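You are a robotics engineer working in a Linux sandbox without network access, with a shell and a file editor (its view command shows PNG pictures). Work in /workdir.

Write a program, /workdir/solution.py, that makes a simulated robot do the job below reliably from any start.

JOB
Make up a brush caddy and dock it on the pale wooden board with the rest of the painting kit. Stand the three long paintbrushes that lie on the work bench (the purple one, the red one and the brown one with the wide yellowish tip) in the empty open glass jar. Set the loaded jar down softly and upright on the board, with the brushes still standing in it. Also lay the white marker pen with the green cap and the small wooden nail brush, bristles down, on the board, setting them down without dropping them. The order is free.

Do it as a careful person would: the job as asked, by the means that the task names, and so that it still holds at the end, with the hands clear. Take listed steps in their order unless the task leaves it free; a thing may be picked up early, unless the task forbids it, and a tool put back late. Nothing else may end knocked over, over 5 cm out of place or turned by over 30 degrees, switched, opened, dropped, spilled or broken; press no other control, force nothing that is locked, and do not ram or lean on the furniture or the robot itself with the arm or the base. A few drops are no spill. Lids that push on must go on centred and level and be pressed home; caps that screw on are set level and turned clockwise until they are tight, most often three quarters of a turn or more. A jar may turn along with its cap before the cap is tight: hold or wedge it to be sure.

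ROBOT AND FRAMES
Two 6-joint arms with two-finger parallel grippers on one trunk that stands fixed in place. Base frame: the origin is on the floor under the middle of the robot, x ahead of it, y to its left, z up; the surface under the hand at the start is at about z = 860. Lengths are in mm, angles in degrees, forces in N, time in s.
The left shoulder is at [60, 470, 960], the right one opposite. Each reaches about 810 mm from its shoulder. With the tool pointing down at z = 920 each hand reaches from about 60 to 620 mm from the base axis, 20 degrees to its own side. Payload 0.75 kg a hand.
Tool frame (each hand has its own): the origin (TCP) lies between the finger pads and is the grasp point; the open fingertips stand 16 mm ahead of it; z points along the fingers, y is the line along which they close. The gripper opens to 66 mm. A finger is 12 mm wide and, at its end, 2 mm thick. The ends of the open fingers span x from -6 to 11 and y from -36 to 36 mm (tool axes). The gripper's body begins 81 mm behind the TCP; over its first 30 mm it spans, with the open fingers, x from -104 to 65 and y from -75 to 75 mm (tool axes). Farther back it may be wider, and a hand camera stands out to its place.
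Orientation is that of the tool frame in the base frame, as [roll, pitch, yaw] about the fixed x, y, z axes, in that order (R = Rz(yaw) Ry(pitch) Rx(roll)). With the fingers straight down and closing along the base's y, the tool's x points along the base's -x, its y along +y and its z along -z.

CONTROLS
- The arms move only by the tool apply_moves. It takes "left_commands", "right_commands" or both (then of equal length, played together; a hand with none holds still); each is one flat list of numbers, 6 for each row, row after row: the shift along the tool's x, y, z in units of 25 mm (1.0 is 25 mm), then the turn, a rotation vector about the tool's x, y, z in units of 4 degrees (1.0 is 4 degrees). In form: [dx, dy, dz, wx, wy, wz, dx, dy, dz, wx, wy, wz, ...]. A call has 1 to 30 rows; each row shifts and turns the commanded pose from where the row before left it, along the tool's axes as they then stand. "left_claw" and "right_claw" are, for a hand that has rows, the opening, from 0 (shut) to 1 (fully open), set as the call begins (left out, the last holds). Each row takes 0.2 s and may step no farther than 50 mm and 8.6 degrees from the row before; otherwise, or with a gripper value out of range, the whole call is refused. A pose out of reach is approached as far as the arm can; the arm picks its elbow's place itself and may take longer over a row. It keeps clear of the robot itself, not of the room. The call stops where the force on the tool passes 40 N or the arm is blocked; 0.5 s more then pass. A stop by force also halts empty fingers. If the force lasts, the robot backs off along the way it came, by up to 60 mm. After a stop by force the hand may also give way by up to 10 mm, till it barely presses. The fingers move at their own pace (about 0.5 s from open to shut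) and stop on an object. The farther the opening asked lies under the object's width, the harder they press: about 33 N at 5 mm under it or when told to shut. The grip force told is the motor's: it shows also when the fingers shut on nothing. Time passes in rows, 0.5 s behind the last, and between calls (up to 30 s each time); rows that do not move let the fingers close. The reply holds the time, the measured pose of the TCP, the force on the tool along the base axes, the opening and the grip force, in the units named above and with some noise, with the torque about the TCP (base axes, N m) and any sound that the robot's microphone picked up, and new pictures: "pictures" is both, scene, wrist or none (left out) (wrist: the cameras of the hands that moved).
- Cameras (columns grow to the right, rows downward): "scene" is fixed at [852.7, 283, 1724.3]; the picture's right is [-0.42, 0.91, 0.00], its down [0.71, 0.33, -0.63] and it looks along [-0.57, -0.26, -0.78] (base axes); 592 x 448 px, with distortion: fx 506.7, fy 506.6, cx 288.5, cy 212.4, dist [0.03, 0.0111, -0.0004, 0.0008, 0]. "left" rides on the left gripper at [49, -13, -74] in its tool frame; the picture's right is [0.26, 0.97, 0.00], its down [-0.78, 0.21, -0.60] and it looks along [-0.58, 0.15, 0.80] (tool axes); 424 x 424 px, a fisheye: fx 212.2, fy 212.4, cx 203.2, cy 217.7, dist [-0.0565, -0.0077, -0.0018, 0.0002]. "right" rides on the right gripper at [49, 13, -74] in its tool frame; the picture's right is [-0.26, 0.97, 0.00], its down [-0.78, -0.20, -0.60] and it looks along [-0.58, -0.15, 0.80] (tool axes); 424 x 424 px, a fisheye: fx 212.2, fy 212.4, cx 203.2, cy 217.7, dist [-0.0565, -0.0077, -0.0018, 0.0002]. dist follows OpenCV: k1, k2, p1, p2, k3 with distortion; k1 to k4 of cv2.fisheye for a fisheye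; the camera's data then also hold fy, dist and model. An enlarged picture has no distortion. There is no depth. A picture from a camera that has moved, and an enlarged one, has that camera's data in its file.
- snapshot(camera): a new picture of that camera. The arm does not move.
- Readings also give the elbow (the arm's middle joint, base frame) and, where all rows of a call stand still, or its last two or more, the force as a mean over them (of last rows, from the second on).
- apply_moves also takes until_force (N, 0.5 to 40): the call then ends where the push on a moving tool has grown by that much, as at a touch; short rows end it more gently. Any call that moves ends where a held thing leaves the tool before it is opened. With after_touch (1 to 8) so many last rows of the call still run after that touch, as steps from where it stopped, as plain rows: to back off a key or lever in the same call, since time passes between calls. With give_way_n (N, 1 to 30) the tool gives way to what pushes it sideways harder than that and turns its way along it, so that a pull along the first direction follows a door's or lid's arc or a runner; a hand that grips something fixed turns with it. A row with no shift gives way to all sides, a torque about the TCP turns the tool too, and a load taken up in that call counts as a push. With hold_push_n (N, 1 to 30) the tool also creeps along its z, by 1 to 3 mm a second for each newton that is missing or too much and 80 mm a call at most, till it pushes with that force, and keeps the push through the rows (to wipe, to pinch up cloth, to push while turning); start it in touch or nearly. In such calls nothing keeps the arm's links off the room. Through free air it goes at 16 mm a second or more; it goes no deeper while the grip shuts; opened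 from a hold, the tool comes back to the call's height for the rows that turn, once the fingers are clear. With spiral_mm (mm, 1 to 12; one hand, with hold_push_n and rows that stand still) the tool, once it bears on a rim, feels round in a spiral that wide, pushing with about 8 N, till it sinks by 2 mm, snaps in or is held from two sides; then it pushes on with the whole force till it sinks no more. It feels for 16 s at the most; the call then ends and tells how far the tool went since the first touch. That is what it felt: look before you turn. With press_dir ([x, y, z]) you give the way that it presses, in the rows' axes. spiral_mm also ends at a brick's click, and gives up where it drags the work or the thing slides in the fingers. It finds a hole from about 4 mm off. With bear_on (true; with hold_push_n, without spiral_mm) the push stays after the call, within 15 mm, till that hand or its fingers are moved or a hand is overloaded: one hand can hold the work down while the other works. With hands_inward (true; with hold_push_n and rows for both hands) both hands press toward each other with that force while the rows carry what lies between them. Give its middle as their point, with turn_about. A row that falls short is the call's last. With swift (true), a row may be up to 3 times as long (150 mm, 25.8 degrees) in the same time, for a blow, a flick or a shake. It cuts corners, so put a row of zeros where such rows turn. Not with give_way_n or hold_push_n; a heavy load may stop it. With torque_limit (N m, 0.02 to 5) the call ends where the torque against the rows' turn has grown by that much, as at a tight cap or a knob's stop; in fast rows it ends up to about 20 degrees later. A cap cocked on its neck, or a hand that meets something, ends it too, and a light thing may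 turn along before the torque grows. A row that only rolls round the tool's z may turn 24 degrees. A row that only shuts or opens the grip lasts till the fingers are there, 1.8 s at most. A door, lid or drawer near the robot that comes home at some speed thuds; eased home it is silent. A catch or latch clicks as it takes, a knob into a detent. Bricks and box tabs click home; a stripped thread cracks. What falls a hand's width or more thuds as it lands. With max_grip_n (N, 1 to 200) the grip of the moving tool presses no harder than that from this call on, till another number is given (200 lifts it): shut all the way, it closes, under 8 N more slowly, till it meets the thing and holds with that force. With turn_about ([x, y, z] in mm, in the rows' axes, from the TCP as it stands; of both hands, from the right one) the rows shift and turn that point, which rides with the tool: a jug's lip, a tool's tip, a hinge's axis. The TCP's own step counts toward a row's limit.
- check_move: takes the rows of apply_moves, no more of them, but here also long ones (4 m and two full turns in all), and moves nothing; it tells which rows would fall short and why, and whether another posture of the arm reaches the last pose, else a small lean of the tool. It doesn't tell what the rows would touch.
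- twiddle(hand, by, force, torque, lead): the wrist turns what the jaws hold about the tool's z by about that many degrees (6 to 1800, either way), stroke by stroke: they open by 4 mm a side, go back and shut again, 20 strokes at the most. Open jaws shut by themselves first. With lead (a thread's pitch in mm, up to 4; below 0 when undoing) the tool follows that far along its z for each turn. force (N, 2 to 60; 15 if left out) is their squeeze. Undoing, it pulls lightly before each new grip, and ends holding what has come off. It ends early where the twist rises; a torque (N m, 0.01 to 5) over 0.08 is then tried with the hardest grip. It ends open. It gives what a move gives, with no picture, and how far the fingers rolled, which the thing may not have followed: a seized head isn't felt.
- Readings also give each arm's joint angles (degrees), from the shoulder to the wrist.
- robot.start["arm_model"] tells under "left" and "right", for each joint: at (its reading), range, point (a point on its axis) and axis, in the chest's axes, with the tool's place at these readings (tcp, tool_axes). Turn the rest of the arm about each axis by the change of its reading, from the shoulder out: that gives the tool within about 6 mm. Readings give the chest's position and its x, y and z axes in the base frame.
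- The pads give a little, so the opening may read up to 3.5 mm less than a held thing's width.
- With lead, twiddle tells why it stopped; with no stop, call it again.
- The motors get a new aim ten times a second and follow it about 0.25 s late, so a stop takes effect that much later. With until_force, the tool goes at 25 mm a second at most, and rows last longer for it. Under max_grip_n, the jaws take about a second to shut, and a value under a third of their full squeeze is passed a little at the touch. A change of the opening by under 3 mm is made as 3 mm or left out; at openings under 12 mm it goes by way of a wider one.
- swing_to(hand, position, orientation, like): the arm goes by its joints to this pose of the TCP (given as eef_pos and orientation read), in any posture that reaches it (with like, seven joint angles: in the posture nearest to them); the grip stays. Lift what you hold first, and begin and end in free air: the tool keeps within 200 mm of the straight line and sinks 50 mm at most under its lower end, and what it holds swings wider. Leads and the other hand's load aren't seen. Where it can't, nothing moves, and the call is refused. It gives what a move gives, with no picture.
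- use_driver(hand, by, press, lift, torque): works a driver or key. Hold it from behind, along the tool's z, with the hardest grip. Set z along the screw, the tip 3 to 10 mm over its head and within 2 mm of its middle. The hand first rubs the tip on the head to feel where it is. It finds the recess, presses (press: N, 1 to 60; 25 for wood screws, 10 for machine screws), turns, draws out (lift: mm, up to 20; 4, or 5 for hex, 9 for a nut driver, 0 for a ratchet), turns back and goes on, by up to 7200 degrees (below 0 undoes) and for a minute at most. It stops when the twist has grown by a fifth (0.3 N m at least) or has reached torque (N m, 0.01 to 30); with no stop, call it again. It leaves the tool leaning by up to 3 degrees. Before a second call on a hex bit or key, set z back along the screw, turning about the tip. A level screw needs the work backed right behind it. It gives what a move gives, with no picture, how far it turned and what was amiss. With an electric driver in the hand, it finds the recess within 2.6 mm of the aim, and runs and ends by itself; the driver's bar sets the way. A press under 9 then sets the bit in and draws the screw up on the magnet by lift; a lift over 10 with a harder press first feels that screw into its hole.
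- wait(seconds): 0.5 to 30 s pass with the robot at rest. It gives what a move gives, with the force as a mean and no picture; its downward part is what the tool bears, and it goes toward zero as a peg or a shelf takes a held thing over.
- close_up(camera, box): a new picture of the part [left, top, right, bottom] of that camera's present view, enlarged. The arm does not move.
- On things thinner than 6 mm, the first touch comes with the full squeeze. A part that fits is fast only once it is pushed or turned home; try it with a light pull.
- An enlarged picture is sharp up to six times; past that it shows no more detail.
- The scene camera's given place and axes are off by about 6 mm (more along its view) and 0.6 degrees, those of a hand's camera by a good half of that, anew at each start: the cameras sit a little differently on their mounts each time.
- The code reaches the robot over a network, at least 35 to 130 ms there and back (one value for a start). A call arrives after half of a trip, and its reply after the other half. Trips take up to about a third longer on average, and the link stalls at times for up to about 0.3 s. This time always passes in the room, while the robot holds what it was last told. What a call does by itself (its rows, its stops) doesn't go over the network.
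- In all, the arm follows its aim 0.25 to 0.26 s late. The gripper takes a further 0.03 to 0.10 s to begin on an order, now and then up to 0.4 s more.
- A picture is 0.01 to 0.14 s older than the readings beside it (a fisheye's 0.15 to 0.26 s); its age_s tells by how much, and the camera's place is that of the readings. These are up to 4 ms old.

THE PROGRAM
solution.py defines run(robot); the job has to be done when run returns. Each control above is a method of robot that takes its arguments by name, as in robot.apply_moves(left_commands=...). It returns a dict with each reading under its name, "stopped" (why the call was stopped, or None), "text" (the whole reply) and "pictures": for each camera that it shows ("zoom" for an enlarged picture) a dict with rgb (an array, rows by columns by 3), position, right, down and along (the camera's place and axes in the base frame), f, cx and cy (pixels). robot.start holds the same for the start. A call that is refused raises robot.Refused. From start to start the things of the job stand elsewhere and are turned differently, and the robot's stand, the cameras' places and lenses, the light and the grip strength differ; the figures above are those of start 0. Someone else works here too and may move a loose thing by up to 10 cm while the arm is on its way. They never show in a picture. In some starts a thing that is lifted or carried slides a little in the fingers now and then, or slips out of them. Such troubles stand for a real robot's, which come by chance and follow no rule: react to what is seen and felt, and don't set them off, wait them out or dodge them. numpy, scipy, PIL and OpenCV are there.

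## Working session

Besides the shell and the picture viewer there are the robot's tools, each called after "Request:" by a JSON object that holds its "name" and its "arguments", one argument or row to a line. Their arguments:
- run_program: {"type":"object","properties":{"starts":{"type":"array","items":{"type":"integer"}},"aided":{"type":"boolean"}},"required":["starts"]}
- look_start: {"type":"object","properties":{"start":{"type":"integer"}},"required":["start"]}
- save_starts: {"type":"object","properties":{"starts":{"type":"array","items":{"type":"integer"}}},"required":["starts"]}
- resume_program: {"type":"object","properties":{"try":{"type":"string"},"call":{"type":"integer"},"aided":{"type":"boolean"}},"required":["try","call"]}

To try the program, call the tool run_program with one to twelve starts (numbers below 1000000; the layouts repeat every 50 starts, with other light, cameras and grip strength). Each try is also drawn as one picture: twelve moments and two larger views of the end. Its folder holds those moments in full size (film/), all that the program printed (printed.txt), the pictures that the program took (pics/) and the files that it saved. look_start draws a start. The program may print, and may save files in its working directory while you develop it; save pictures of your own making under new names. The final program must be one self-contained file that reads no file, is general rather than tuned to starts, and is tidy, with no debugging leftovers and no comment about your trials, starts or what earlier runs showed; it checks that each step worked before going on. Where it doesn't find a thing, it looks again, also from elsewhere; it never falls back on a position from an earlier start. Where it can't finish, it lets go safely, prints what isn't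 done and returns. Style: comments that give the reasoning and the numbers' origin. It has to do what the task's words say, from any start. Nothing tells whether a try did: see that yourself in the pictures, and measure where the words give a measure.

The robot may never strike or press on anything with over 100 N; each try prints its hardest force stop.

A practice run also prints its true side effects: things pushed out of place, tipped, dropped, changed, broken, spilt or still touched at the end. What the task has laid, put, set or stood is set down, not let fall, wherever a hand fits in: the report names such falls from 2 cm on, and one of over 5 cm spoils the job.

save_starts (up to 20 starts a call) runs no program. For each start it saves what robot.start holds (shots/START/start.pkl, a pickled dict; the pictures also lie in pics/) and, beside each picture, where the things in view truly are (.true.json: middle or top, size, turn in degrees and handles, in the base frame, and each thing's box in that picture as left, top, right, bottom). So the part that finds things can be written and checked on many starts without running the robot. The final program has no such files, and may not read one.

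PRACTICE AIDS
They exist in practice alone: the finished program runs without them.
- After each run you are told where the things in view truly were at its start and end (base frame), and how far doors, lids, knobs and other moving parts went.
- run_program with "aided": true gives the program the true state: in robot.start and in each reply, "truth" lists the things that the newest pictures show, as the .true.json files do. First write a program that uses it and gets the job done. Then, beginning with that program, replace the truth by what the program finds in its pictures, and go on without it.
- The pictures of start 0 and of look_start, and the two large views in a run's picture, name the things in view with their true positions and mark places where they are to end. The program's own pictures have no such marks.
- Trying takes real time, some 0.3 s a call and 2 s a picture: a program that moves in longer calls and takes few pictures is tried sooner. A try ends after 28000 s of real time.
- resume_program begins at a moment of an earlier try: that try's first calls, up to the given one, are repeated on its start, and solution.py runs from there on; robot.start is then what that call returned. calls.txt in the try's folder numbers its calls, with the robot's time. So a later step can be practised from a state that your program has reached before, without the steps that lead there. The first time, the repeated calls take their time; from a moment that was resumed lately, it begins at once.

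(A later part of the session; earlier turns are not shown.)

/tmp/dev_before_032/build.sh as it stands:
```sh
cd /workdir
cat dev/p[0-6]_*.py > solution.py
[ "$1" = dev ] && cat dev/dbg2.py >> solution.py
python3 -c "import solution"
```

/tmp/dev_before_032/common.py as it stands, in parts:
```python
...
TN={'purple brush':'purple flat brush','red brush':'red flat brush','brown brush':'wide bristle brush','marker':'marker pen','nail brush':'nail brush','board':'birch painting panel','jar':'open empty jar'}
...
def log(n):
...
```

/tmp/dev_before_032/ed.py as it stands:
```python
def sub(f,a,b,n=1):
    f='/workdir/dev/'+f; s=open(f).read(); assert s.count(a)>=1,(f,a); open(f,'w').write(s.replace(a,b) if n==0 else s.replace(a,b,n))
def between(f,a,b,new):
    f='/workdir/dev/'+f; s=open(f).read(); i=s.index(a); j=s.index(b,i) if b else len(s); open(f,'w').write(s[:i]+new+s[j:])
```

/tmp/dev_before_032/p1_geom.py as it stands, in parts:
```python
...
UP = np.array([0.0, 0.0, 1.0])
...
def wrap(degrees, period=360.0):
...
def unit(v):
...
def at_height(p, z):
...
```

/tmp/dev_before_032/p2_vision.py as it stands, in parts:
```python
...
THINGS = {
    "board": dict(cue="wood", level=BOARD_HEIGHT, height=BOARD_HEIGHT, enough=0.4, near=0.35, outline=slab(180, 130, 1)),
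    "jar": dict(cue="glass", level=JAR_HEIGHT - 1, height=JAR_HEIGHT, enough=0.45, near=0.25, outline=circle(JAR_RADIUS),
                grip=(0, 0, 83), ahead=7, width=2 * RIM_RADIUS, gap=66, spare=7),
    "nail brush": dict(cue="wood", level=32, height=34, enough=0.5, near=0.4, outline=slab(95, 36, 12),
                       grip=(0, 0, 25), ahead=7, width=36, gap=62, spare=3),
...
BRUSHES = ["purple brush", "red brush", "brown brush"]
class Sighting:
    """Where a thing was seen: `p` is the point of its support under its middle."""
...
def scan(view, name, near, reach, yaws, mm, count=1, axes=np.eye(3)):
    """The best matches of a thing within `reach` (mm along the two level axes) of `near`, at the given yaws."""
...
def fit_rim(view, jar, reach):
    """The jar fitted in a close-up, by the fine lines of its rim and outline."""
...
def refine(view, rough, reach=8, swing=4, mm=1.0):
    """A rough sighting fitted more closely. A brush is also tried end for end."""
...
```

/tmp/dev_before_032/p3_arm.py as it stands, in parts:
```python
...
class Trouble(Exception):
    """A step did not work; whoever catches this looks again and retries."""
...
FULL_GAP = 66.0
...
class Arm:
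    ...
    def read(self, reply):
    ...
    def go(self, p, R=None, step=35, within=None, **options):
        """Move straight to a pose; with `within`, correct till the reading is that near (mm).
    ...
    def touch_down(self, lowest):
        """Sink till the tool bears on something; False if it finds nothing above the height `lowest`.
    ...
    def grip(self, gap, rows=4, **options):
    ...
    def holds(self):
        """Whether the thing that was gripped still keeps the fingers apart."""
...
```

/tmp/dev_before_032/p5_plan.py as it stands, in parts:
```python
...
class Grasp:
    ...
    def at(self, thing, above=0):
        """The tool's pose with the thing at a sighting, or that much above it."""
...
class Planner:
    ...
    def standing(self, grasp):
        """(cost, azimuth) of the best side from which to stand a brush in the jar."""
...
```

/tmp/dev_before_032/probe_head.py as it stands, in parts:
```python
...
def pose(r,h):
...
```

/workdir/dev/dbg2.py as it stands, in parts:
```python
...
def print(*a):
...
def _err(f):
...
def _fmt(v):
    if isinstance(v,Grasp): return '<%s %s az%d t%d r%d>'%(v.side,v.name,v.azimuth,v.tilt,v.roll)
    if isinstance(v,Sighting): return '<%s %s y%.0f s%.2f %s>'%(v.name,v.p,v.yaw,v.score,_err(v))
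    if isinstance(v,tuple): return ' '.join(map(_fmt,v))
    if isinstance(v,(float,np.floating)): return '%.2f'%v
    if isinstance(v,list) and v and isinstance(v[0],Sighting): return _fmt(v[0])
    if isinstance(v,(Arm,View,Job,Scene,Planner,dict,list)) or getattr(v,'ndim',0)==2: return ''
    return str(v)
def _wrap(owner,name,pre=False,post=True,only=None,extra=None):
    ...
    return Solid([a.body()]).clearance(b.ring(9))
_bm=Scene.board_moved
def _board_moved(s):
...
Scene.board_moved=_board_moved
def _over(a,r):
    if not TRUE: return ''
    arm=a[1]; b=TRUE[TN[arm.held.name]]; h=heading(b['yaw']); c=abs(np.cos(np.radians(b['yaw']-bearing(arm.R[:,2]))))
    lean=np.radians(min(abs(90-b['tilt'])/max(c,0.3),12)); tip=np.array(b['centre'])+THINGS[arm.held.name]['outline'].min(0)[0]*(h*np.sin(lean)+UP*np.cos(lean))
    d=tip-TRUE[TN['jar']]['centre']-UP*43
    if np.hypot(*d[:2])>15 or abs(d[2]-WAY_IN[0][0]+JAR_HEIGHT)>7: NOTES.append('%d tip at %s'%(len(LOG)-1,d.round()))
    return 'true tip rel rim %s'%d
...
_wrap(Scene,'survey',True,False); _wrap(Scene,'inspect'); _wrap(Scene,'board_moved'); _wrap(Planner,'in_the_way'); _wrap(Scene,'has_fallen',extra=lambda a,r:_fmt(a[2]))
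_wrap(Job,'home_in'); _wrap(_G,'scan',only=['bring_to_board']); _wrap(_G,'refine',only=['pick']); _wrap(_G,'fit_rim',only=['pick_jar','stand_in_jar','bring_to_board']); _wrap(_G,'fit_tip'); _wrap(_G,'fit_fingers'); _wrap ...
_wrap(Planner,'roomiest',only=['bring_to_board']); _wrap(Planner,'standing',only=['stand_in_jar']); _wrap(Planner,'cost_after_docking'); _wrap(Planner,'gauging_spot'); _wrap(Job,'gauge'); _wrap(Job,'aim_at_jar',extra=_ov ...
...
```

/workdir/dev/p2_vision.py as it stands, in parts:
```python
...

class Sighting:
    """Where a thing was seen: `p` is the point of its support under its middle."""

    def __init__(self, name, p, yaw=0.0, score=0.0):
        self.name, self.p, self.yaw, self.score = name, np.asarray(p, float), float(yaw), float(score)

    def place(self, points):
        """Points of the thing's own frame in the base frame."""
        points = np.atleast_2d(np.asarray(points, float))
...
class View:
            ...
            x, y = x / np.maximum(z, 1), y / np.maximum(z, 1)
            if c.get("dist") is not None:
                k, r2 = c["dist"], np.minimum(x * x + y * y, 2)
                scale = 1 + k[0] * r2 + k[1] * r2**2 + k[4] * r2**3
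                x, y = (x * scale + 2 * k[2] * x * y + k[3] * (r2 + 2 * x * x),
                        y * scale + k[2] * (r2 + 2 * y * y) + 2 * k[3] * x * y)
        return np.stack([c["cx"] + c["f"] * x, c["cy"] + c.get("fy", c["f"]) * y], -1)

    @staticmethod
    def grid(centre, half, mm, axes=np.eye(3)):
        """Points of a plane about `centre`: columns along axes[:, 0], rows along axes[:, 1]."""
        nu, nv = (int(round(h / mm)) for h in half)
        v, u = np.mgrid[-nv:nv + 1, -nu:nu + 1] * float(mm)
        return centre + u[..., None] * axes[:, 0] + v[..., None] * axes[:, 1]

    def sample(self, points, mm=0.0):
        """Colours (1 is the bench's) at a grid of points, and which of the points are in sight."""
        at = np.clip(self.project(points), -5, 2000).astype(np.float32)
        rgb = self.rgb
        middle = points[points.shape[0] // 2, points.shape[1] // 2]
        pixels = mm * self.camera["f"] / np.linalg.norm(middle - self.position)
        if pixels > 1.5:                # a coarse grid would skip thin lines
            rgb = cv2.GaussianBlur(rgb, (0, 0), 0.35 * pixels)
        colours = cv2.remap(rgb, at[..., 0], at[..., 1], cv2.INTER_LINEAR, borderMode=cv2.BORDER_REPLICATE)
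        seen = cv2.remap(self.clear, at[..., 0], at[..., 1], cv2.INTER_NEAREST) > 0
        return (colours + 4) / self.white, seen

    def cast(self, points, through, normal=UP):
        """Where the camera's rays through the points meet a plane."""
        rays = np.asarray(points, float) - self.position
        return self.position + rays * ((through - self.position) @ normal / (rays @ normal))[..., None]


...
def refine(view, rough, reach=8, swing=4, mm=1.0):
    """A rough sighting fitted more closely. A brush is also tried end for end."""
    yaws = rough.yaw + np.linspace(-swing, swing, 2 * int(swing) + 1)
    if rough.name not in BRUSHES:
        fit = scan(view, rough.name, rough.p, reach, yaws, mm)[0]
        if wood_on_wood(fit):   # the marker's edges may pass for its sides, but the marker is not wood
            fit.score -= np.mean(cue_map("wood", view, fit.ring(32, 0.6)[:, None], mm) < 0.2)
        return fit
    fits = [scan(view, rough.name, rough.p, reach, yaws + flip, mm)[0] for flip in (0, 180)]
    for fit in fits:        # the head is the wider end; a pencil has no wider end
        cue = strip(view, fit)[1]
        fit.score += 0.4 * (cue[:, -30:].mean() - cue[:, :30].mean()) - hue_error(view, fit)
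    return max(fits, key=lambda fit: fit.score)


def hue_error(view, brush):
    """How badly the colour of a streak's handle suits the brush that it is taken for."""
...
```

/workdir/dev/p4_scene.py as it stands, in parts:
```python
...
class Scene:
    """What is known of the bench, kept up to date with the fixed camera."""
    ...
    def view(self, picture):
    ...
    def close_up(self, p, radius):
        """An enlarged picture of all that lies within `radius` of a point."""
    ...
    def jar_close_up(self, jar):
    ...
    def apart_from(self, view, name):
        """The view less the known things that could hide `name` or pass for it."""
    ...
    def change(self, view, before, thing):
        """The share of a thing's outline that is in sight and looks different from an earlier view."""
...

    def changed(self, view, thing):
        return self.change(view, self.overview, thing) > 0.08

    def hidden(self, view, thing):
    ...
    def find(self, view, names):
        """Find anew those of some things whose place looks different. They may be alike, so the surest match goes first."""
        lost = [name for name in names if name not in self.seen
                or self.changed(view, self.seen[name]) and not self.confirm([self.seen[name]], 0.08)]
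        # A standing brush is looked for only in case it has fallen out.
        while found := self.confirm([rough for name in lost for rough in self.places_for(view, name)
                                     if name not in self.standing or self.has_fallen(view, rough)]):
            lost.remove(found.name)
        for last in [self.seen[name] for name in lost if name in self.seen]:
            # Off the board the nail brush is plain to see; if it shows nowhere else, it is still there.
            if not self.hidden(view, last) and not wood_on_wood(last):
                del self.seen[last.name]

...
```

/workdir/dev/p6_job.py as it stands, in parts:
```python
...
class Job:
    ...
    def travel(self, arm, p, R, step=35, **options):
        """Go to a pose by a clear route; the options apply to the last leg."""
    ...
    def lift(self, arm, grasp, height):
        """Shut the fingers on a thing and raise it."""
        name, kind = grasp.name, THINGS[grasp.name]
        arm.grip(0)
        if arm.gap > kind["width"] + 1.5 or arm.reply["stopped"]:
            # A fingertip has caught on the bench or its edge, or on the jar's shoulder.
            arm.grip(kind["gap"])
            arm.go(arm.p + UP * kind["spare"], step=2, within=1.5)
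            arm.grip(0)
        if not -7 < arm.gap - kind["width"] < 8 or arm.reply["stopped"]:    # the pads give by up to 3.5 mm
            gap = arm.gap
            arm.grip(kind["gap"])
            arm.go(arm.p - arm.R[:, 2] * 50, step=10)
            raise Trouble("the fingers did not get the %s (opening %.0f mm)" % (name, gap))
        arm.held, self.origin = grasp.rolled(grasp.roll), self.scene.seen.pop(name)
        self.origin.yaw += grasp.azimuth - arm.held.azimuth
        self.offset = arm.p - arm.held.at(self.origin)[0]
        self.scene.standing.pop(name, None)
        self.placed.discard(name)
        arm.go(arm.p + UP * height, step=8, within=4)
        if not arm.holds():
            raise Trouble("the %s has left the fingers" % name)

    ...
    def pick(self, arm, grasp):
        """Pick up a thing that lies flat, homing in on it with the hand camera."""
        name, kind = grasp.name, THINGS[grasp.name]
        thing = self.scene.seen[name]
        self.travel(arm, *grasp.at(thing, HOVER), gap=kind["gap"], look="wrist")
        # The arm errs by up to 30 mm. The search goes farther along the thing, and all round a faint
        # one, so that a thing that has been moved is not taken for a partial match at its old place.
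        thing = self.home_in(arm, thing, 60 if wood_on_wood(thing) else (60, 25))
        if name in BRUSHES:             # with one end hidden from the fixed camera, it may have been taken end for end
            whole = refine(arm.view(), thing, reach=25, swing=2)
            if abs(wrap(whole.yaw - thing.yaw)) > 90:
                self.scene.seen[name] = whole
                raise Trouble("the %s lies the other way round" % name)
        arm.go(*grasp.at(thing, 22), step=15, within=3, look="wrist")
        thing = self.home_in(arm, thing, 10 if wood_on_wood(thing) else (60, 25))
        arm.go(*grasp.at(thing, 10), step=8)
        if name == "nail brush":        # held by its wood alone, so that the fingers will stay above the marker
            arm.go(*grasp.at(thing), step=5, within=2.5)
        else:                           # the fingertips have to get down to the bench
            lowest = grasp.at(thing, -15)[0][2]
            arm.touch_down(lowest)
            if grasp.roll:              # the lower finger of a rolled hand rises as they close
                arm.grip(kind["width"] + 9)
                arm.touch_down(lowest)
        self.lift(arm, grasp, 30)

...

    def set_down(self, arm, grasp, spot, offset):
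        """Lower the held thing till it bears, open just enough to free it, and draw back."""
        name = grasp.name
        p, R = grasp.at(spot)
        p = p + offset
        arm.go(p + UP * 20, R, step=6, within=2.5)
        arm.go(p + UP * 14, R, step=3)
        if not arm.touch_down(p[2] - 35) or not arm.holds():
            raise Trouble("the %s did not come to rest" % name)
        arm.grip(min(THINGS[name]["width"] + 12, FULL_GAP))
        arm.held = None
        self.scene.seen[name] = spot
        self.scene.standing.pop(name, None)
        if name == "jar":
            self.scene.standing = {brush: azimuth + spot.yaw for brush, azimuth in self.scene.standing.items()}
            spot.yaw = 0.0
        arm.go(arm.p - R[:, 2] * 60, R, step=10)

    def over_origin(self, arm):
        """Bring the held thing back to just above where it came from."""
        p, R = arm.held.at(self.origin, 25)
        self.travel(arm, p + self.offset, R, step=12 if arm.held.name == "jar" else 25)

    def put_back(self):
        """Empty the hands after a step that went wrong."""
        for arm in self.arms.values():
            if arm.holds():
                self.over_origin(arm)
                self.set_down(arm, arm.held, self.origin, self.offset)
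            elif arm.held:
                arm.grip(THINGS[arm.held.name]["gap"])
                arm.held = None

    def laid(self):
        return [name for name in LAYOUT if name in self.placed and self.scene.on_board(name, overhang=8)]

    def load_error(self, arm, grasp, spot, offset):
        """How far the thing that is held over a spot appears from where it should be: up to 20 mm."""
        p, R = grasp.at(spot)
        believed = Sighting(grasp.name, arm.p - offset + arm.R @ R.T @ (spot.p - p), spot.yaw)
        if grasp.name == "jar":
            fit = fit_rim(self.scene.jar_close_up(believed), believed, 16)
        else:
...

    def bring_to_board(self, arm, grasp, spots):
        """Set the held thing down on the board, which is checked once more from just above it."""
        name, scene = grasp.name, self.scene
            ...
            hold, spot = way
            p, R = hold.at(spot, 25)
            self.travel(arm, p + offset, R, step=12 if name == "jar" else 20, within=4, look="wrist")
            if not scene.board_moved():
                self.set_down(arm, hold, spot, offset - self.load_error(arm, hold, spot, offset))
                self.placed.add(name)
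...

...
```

View /workdir/view/a.png

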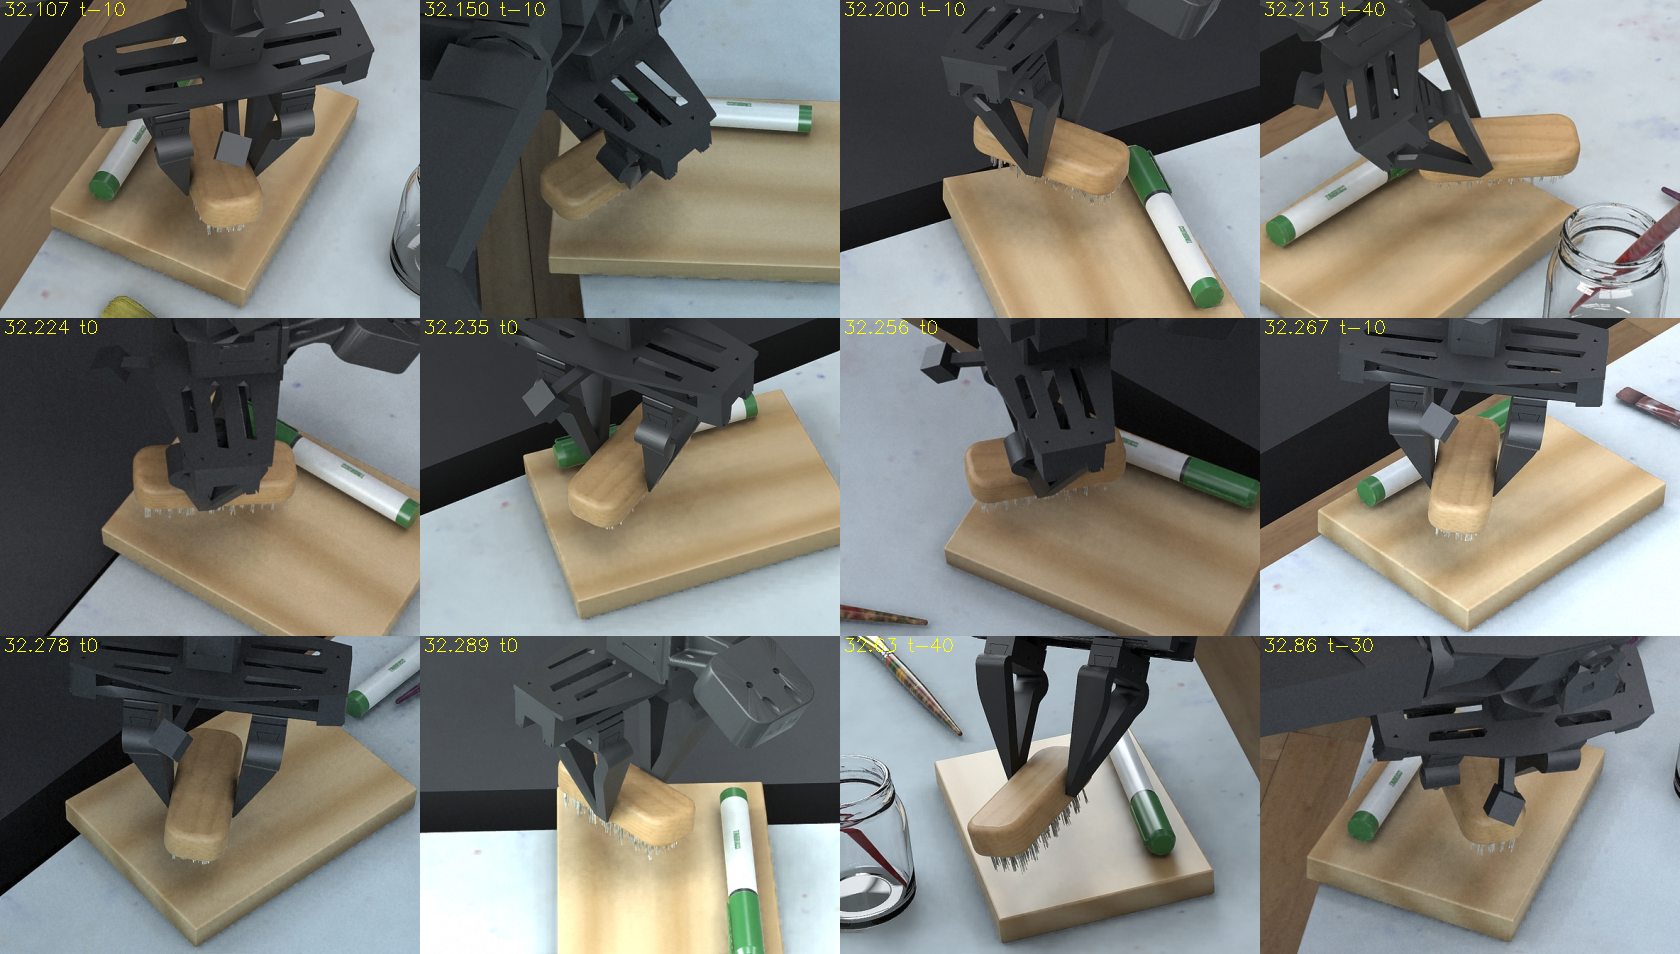

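```bash
cd /workdir; cat > /tmp/h4.py <<'E'
exec(open('/workdir/dev/common.py').read())
from multiprocessing import Pool
def one(d):
    cv2.setNumThreads(1)
    n=d.split('/')[-1]; key='%d.%s'%(int(n[:3]),n.split('start')[1]); L=log(key); T={}; out=[]
    hv=[r['hover'] for _,r in L if 'hover' in r][0]; board=Sighting('board',*hv['seen']['board'])
    bias=None
    for i,(t,r) in enumerate(L):
        for x in r.get('truth') or []: T[x['name']]=x
        if t=='survey' and r['call'][0]=='snapshot':
            sc=Scene.__new__(Scene); sc.aim=hv['aim']; sc.standing={}; v=sc.view(r['pictures']['scene'])
            board=refine(v,board) if bias is not None else board
            if bias is None: bias=at_height(board.p-T[TN['board']]['centre'],0)
            j=T[TN['jar']]['centre']; sc.seen={'board':board,'jar':Sighting('jar',np.array(j)-UP*43+bias)}
            sc.standing={b:T[TN[b]]['yaw'] for b in BRUSHES if T[TN[b]]['centre'][2]>900}
            m=sc.apart_from(v,'nail brush')
            f=[refine(m,x,reach=3,swing=2,mm=1.5) for x in scan(m,'nail brush',board.p+UP*18,90,np.arange(0,180,4),1.5,count=3)]
            nb=np.array(T[TN['nail brush']]['centre'])
            ok=[x.score for x in f if np.hypot(*(x.p-bias-nb)[:2])<12]; bad=[x.score for x in f if np.hypot(*(x.p-bias-nb)[:2])>=12]
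            out.append((nb[2]>890,max(ok,default=0),max(bad,default=0)))
    return key,np.array(out)
with Pool(2) as p:
    for k,o in p.map(one,sorted(glob.glob('/workdir/runs/032_start*'))):
        on=o[:,0]>0; print(k,'true',o[on,1].round(2),'false',o[:,2].max().round(2))
E
python3 /tmp/h4.py
```

```text
32.107 true [0.53 0.52 0.53 0.53 0.54 0.66] false 0.34
32.150 true [0.43 0.42 0.44 0.45 0.45 0.43] false 0.31
32.200 true [0.73 0.73 0.73 0.42 0.42 0.41] false 0.39
32.213 true [0.69 0.68 0.68 0.39] false 0.01
32.224 true [0.6  0.59 0.61 0.62 0.61 0.58] false 0.37
32.235 true [0.48 0.49 0.49 0.49 0.5 ] false 0.28
32.256 true [0.36 0.38 0.36 0.37 0.26] false 0.33
32.267 true [0.52 0.52 0.51 0.64 0.67 0.69] false 0.46
32.278 true [0.46 0.46 0.45 0.47 0.44 0.45 0.56 0.7 ] false 0.42
32.289 true [0.45 0.44 0.45 0.   0.   0.  ] false 0.14
32.63 true [0. 0. 0. 0. 0.] false 0.55
32.86 true [0.5  0.5  0.51 0.61 0.61 0.61] false 0.41
```

```bash
cd /workdir; grep -v "^   ~.*brush by\|fit_tip\|gaug\|standing\|fit_rim\|in_the_way\|has_fallen -> False" runs/032_start278/trace.txt | cut -c1-140 | sed -n '4,22p;52,95p'; python3 dev/logsheet.py 3 32.278:11,101,107,110,113,117
```

```text
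11 survey 
  12 inspect -> <board [297. -50. 860.] y82 s0.93 err [-6.  0.] 1> 
  13 inspect -> <jar [480.7   4.7 860. ] y0 s0.70 err [-4.3  1.7] 0> 
  14 inspect -> <nail brush [ 280.5 -385.   860. ] y106 s0.91 err [-1.5 -4. ] 1> 
  15 inspect -> <marker [275.  217.5 860. ] y90 s0.90 err [-10.   -0.5] 1> 
  16 inspect -> <brown brush [ 398.5 -300.   860. ] y106 s1.10 err [ 0.5 -2. ] 0> 
  17 inspect -> <red brush [393.5 178.5 860. ] y90 s1.11 err [-5.5  2.5] 0> 
  18 inspect -> <purple brush [323.5 197.5 860. ] y84 s1.08 err [-5.5  1.5] 0> 
  19 inspect -> <brown brush [ 398.5 -300.   860. ] y106 s1.10 err [ 0.5 -2. ] 0> 
  20 inspect -> <purple brush [323.5 197.5 860. ] y84 s1.08 err [-5.5  1.5] 0> 
  21 inspect -> <purple brush [323.5 197.5 860. ] y84 s1.08 err [-5.5  1.5] 0> 
22 pick   <left marker az0 t-10 r0>
   ~22 marker pen by [ 17. -83.   0.] to [302.0, 135.0, 869.0] yaw 89.0 88.0 tilt 0
Looking again: the marker is not where it was
24 survey 
  25 inspect -> <marker [294.  134.5 860. ] y89 s0.88 err [-8.  -0.5] 1> 
26 pick   <right nail brush az0 t0 r0>
  26 home_in -> <nail brush [ 285.3 -376.3  860. ] y102 s0.94 err [3.3 4.7] -3> 
  29 home_in -> <nail brush [ 283.3 -376.8  860. ] y103 s0.89 err [1.3 4.2] -2> 
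80 pick   <right brown brush az180 t15 r0>
  80 home_in -> <brown brush [ 396.7 -290.1  860. ] y105 s0.90 err [-1.3  7.9] -1> 
  80 refine -> <brown brush [ 396.7 -289.1  860. ] y105 s1.11 err [-1.3  8.9] -1> 
  81 home_in -> <brown brush [ 394.1 -291.9  860. ] y104 s0.86 err [-3.9  6.1] -2> 
  84 touch_down -> True z 875.3 gap 33.6 F [1.6, 3.2, 7.1]
  85 grip -> 9.1 z 875.1
  86 lift -> None gap 9.1
  91 touch_down -> True z 978.7 gap 9.1 F [1.9, 1.6, 6.4] ([557.0, -116.0, 959.0], 43.0, 87, [859.0, 1060.0])
  96 hidden -> False jar
  99 hidden -> False jar
  99 aim_at_jar ->  true tip rel rim [-5.2 -4.7 10.8]
100 lower_into_jar   
  103 lower_into_jar -> None [([506.0, 2.0, 949.0], -9.0, 80, [861.0, 1036.0]), ([497.0, 3.0, 957.0], 16.0, 67, [863.0, 1051.0]), ([485.0, 3
105 survey 
  105 cost_after_docking -> 7.78 
106 stand_in_jar   <left purple brush az180 t15 r0>
107 pick   <left purple brush az180 t15 r0>
  107 home_in -> <purple brush [328.7 189.9 860. ] y82 s0.66 err [-0.3 -6.1] -2> 
  107 refine -> <purple brush [327.7 190.9 860. ] y261 s0.67 err [-1.3 -5.1] 177> 
Looking again: the purple brush lies the other way round
109 survey 
  109 cost_after_docking -> 26.63 
110 stand_in_jar   <left purple brush az180 t0 r-20>
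111 pick   <left purple brush az180 t0 r-20>
  111 home_in -> <purple brush [327.3 187.9 860. ] y259 s0.60 err [-1.7 -8.1] 175> 
  111 refine -> <purple brush [327.3 189.9 860. ] y260 s0.66 err [-1.7 -6.1] 176> 
  112 home_in -> <purple brush [327.1 187.  860. ] y260 s0.61 err [-1.9 -9. ] 176> 
  114 touch_down -> True z 885.3 gap 34.8 F [3.2, -2.1, 7.5]
   ~115 marker pen by [ 4.  0. -1.] to [307.0, 135.0, 868.0] yaw 89.0 89.0 tilt 35
  116 touch_down -> True z 884.9 gap 17.7 F [-1.2, 3.9, 8.4]
   ~117 marker pen by [-8.  0.  1.] to [299.0, 135.0, 869.0] yaw 89.0 88.0 tilt 0
  117 grip -> 0.0 z 884.5
Looking again: the fingers did not get the purple brush (opening 0 mm)
121 survey 
  122 inspect -> <marker [291.  133.5 860. ] y91 s0.90 err [-8.  -1.5] 1> 
  123 inspect -> <purple brush [321.7 198.9 860. ] y442 s0.98 err [-5.3  1.9] 0> 
  123 cost_after_docking -> 7.20 
124 stand_in_jar   <left purple brush az180 t15 r0>
125 pick   <left purple brush az180 t15 r0>
  125 home_in -> <purple brush [325.3 188.3 860. ] y440 s0.74 err [-1.7 -8.7] -2> 
  125 refine -> <purple brush [325.3 188.3 860. ] y440 s0.76 err [-1.7 -8.7] -2> 
  127 home_in -> <purple brush [326.6 190.1 860. ] y440 s0.75 err [-0.4 -6.9] -2> 
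  130 touch_down -> True z 877.8 gap 33.4 F [1.8, -0.4, 9.0]
  131 grip -> 8.4 z 877.4
```

View /workdir/view/a.png

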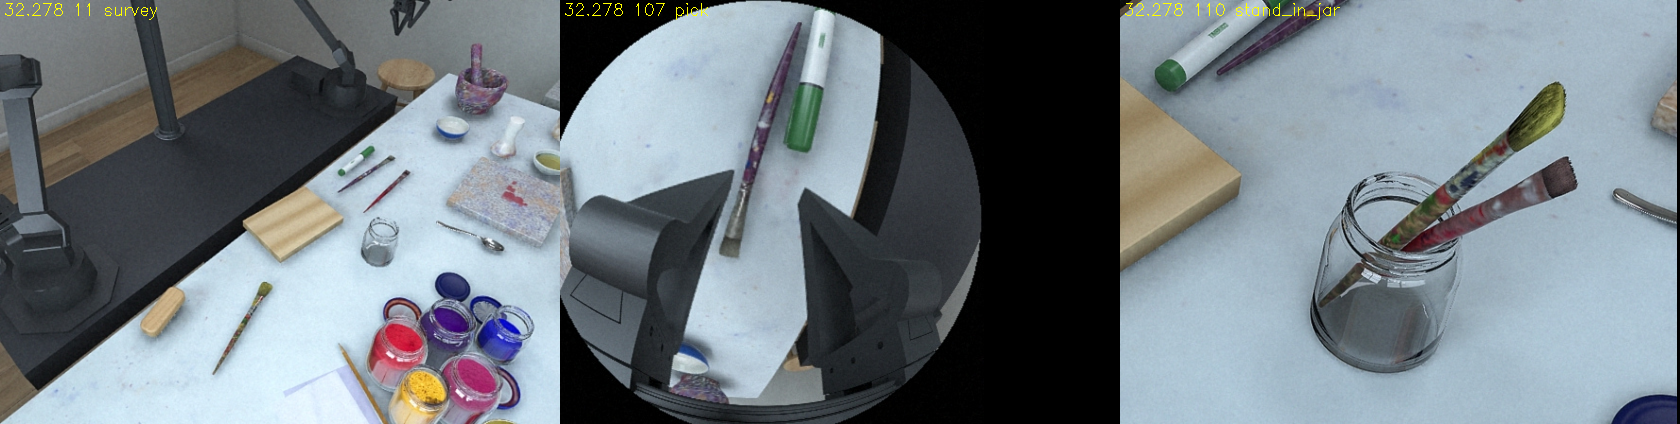

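```bash
cd /workdir; cat > /tmp/e3.py <<'E'
exec(open('/workdir/dev/ed.py').read())
sub('p1_geom.py' if 'class Sighting' in open('/workdir/dev/p1_geom.py').read() else 'p2_vision.py','''float(yaw), float(score)
''','''float(yaw), float(score)
        self.lead = 0.0         # how much better a brush fits this way round than end for end
''')
sub('p2_vision.py','''    return max(fits, key=lambda fit: fit.score)


def hue_error''','''    worse, best = sorted(fits, key=lambda fit: fit.score)
    best.lead = best.score - worse.score
    return best


def hue_error''')
f='p6_job.py'
sub(f,'''            if abs(wrap(whole.yaw - thing.yaw)) > 90:
''','''            if abs(wrap(whole.yaw - thing.yaw)) > 90 and whole.lead > self.scene.seen[name].lead:
''')
sub(f,', within=4, look="wrist")\n            if not scene',', within=4)\n            if not scene')
between(f,'    def set_down(','    def over_origin(','''    @staticmethod
    def lower(arm, p, R):
        """Bring the held thing down over a pose till it bears."""
        arm.go(p + UP * 20, R, step=6, within=2.5)
        arm.go(p + UP * 14, R, step=3)
        if not arm.touch_down(p[2] - 35) or not arm.holds():
            raise Trouble("the %s did not come to rest" % arm.held.name)

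    def let_go(self, arm, spot):
        """Open just enough to free the thing that rests at a spot, and draw back."""
        name, scene = spot.name, self.scene
        arm.grip(min(THINGS[name]["width"] + 12, FULL_GAP))
        arm.held = None
        scene.seen[name] = Sighting(name, spot.p, 0 if name == "jar" else spot.yaw)
        scene.standing.pop(name, None)
        if name == "jar":
            scene.standing = {brush: azimuth + spot.yaw for brush, azimuth in scene.standing.items()}
        arm.go(arm.p - arm.R[:, 2] * 60, step=10)

''')
sub(f,'''                self.set_down(arm, arm.held, self.origin, self.offset)
''','''                p, R = arm.held.at(self.origin)
                self.lower(arm, p + self.offset, R)
                self.let_go(arm, self.origin)
''')
sub(f,'overhang=8','overhang=6')
between(f,'    def load_error(','    def bring_to_board(','''    def load_error(self, spot, height):
        """How far beside a spot the held thing appears, if it is that high over it; nothing if the hand hides it."""
        believed = Sighting(spot.name, spot.p + UP * height, spot.yaw)
        if spot.name == "jar":
            fit = fit_rim(self.scene.jar_close_up(believed), believed, 18)
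        else:
            view = self.scene.close_up(believed.p + UP * 15, 95)
            fit = scan(view, spot.name, believed.p, 26, believed.yaw + np.array([-3, 0, 3]), 1)[0]
        return (fit.p - believed.p) * (fit.score > 0.3)     # the fingers always hide a part

    def set_down(self, arm, spot, p, R):
        """Set the held thing on its spot, for which the tool should come to about that pose."""
        # In the air its height is as unsure as its place, so it is taken to be at the nearest point of its line of sight.
        error, sight = self.load_error(spot, arm.p[2] - p[2]), unit(spot.p - self.scene.overview.position)
        self.lower(arm, at_height(arm.p - error + sight * (sight @ error), p[2]), R)
        # At rest its height is known.
        error = self.load_error(spot, 0)
        if np.linalg.norm(error) > 6:
            p = arm.p - error
            arm.go(arm.p + UP * 20, R, step=6)
            self.lower(arm, p, R)
        self.let_go(arm, spot)

''')
sub(f,'''            p, R = hold.at(spot, 25)
            self.travel(arm, p + offset, R,''','''            p, R = hold.at(spot)
            self.travel(arm, p + offset + UP * 25, R,''')
sub(f,'self.set_down(arm, hold, spot, offset - self.load_error(arm, hold, spot, offset))','self.set_down(arm, spot, p + offset, R)')
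f='p4_scene.py'
sub(f,'''    def changed(self, view, thing):
        return self.change(view, self.overview, thing) > 0.08
''','''    def unsure(self, view, thing):
        """Whether a thing has not been seen since the hand left it, or its place looks different now."""
        return not thing.score or self.change(view, self.overview, thing) > 0.08
''')
sub(f,'self.changed(view, self.seen[name])','self.unsure(view, self.seen[name])')
sub('dbg2.py',"return '<%s %s y%.0f s%.2f %s>'%(v.name,v.p,v.yaw,v.score,_err(v))","return '<%s %s y%.0f s%.2f %s%s>'%(v.name,v.p,v.yaw,v.score,_err(v),' lead %.2f'%v.lead if v.lead else '')")
between('dbg2.py','_bm=Scene.board_moved','def _over(a,r):','')
sub('dbg2.py',"_wrap(_G,'scan',only=['bring_to_board'])","_wrap(_G,'scan',only=['set_down'])")
sub('dbg2.py',"'stand_in_jar','bring_to_board']); _wrap(_G,'fit_tip')","'stand_in_jar','set_down']); _wrap(_G,'fit_tip')")
E
python3 /tmp/e3.py; grep -n "changed(" dev/p*.py; sh dev/build.sh dev; python3 -c "import solution"
```

```text
(no output)
```

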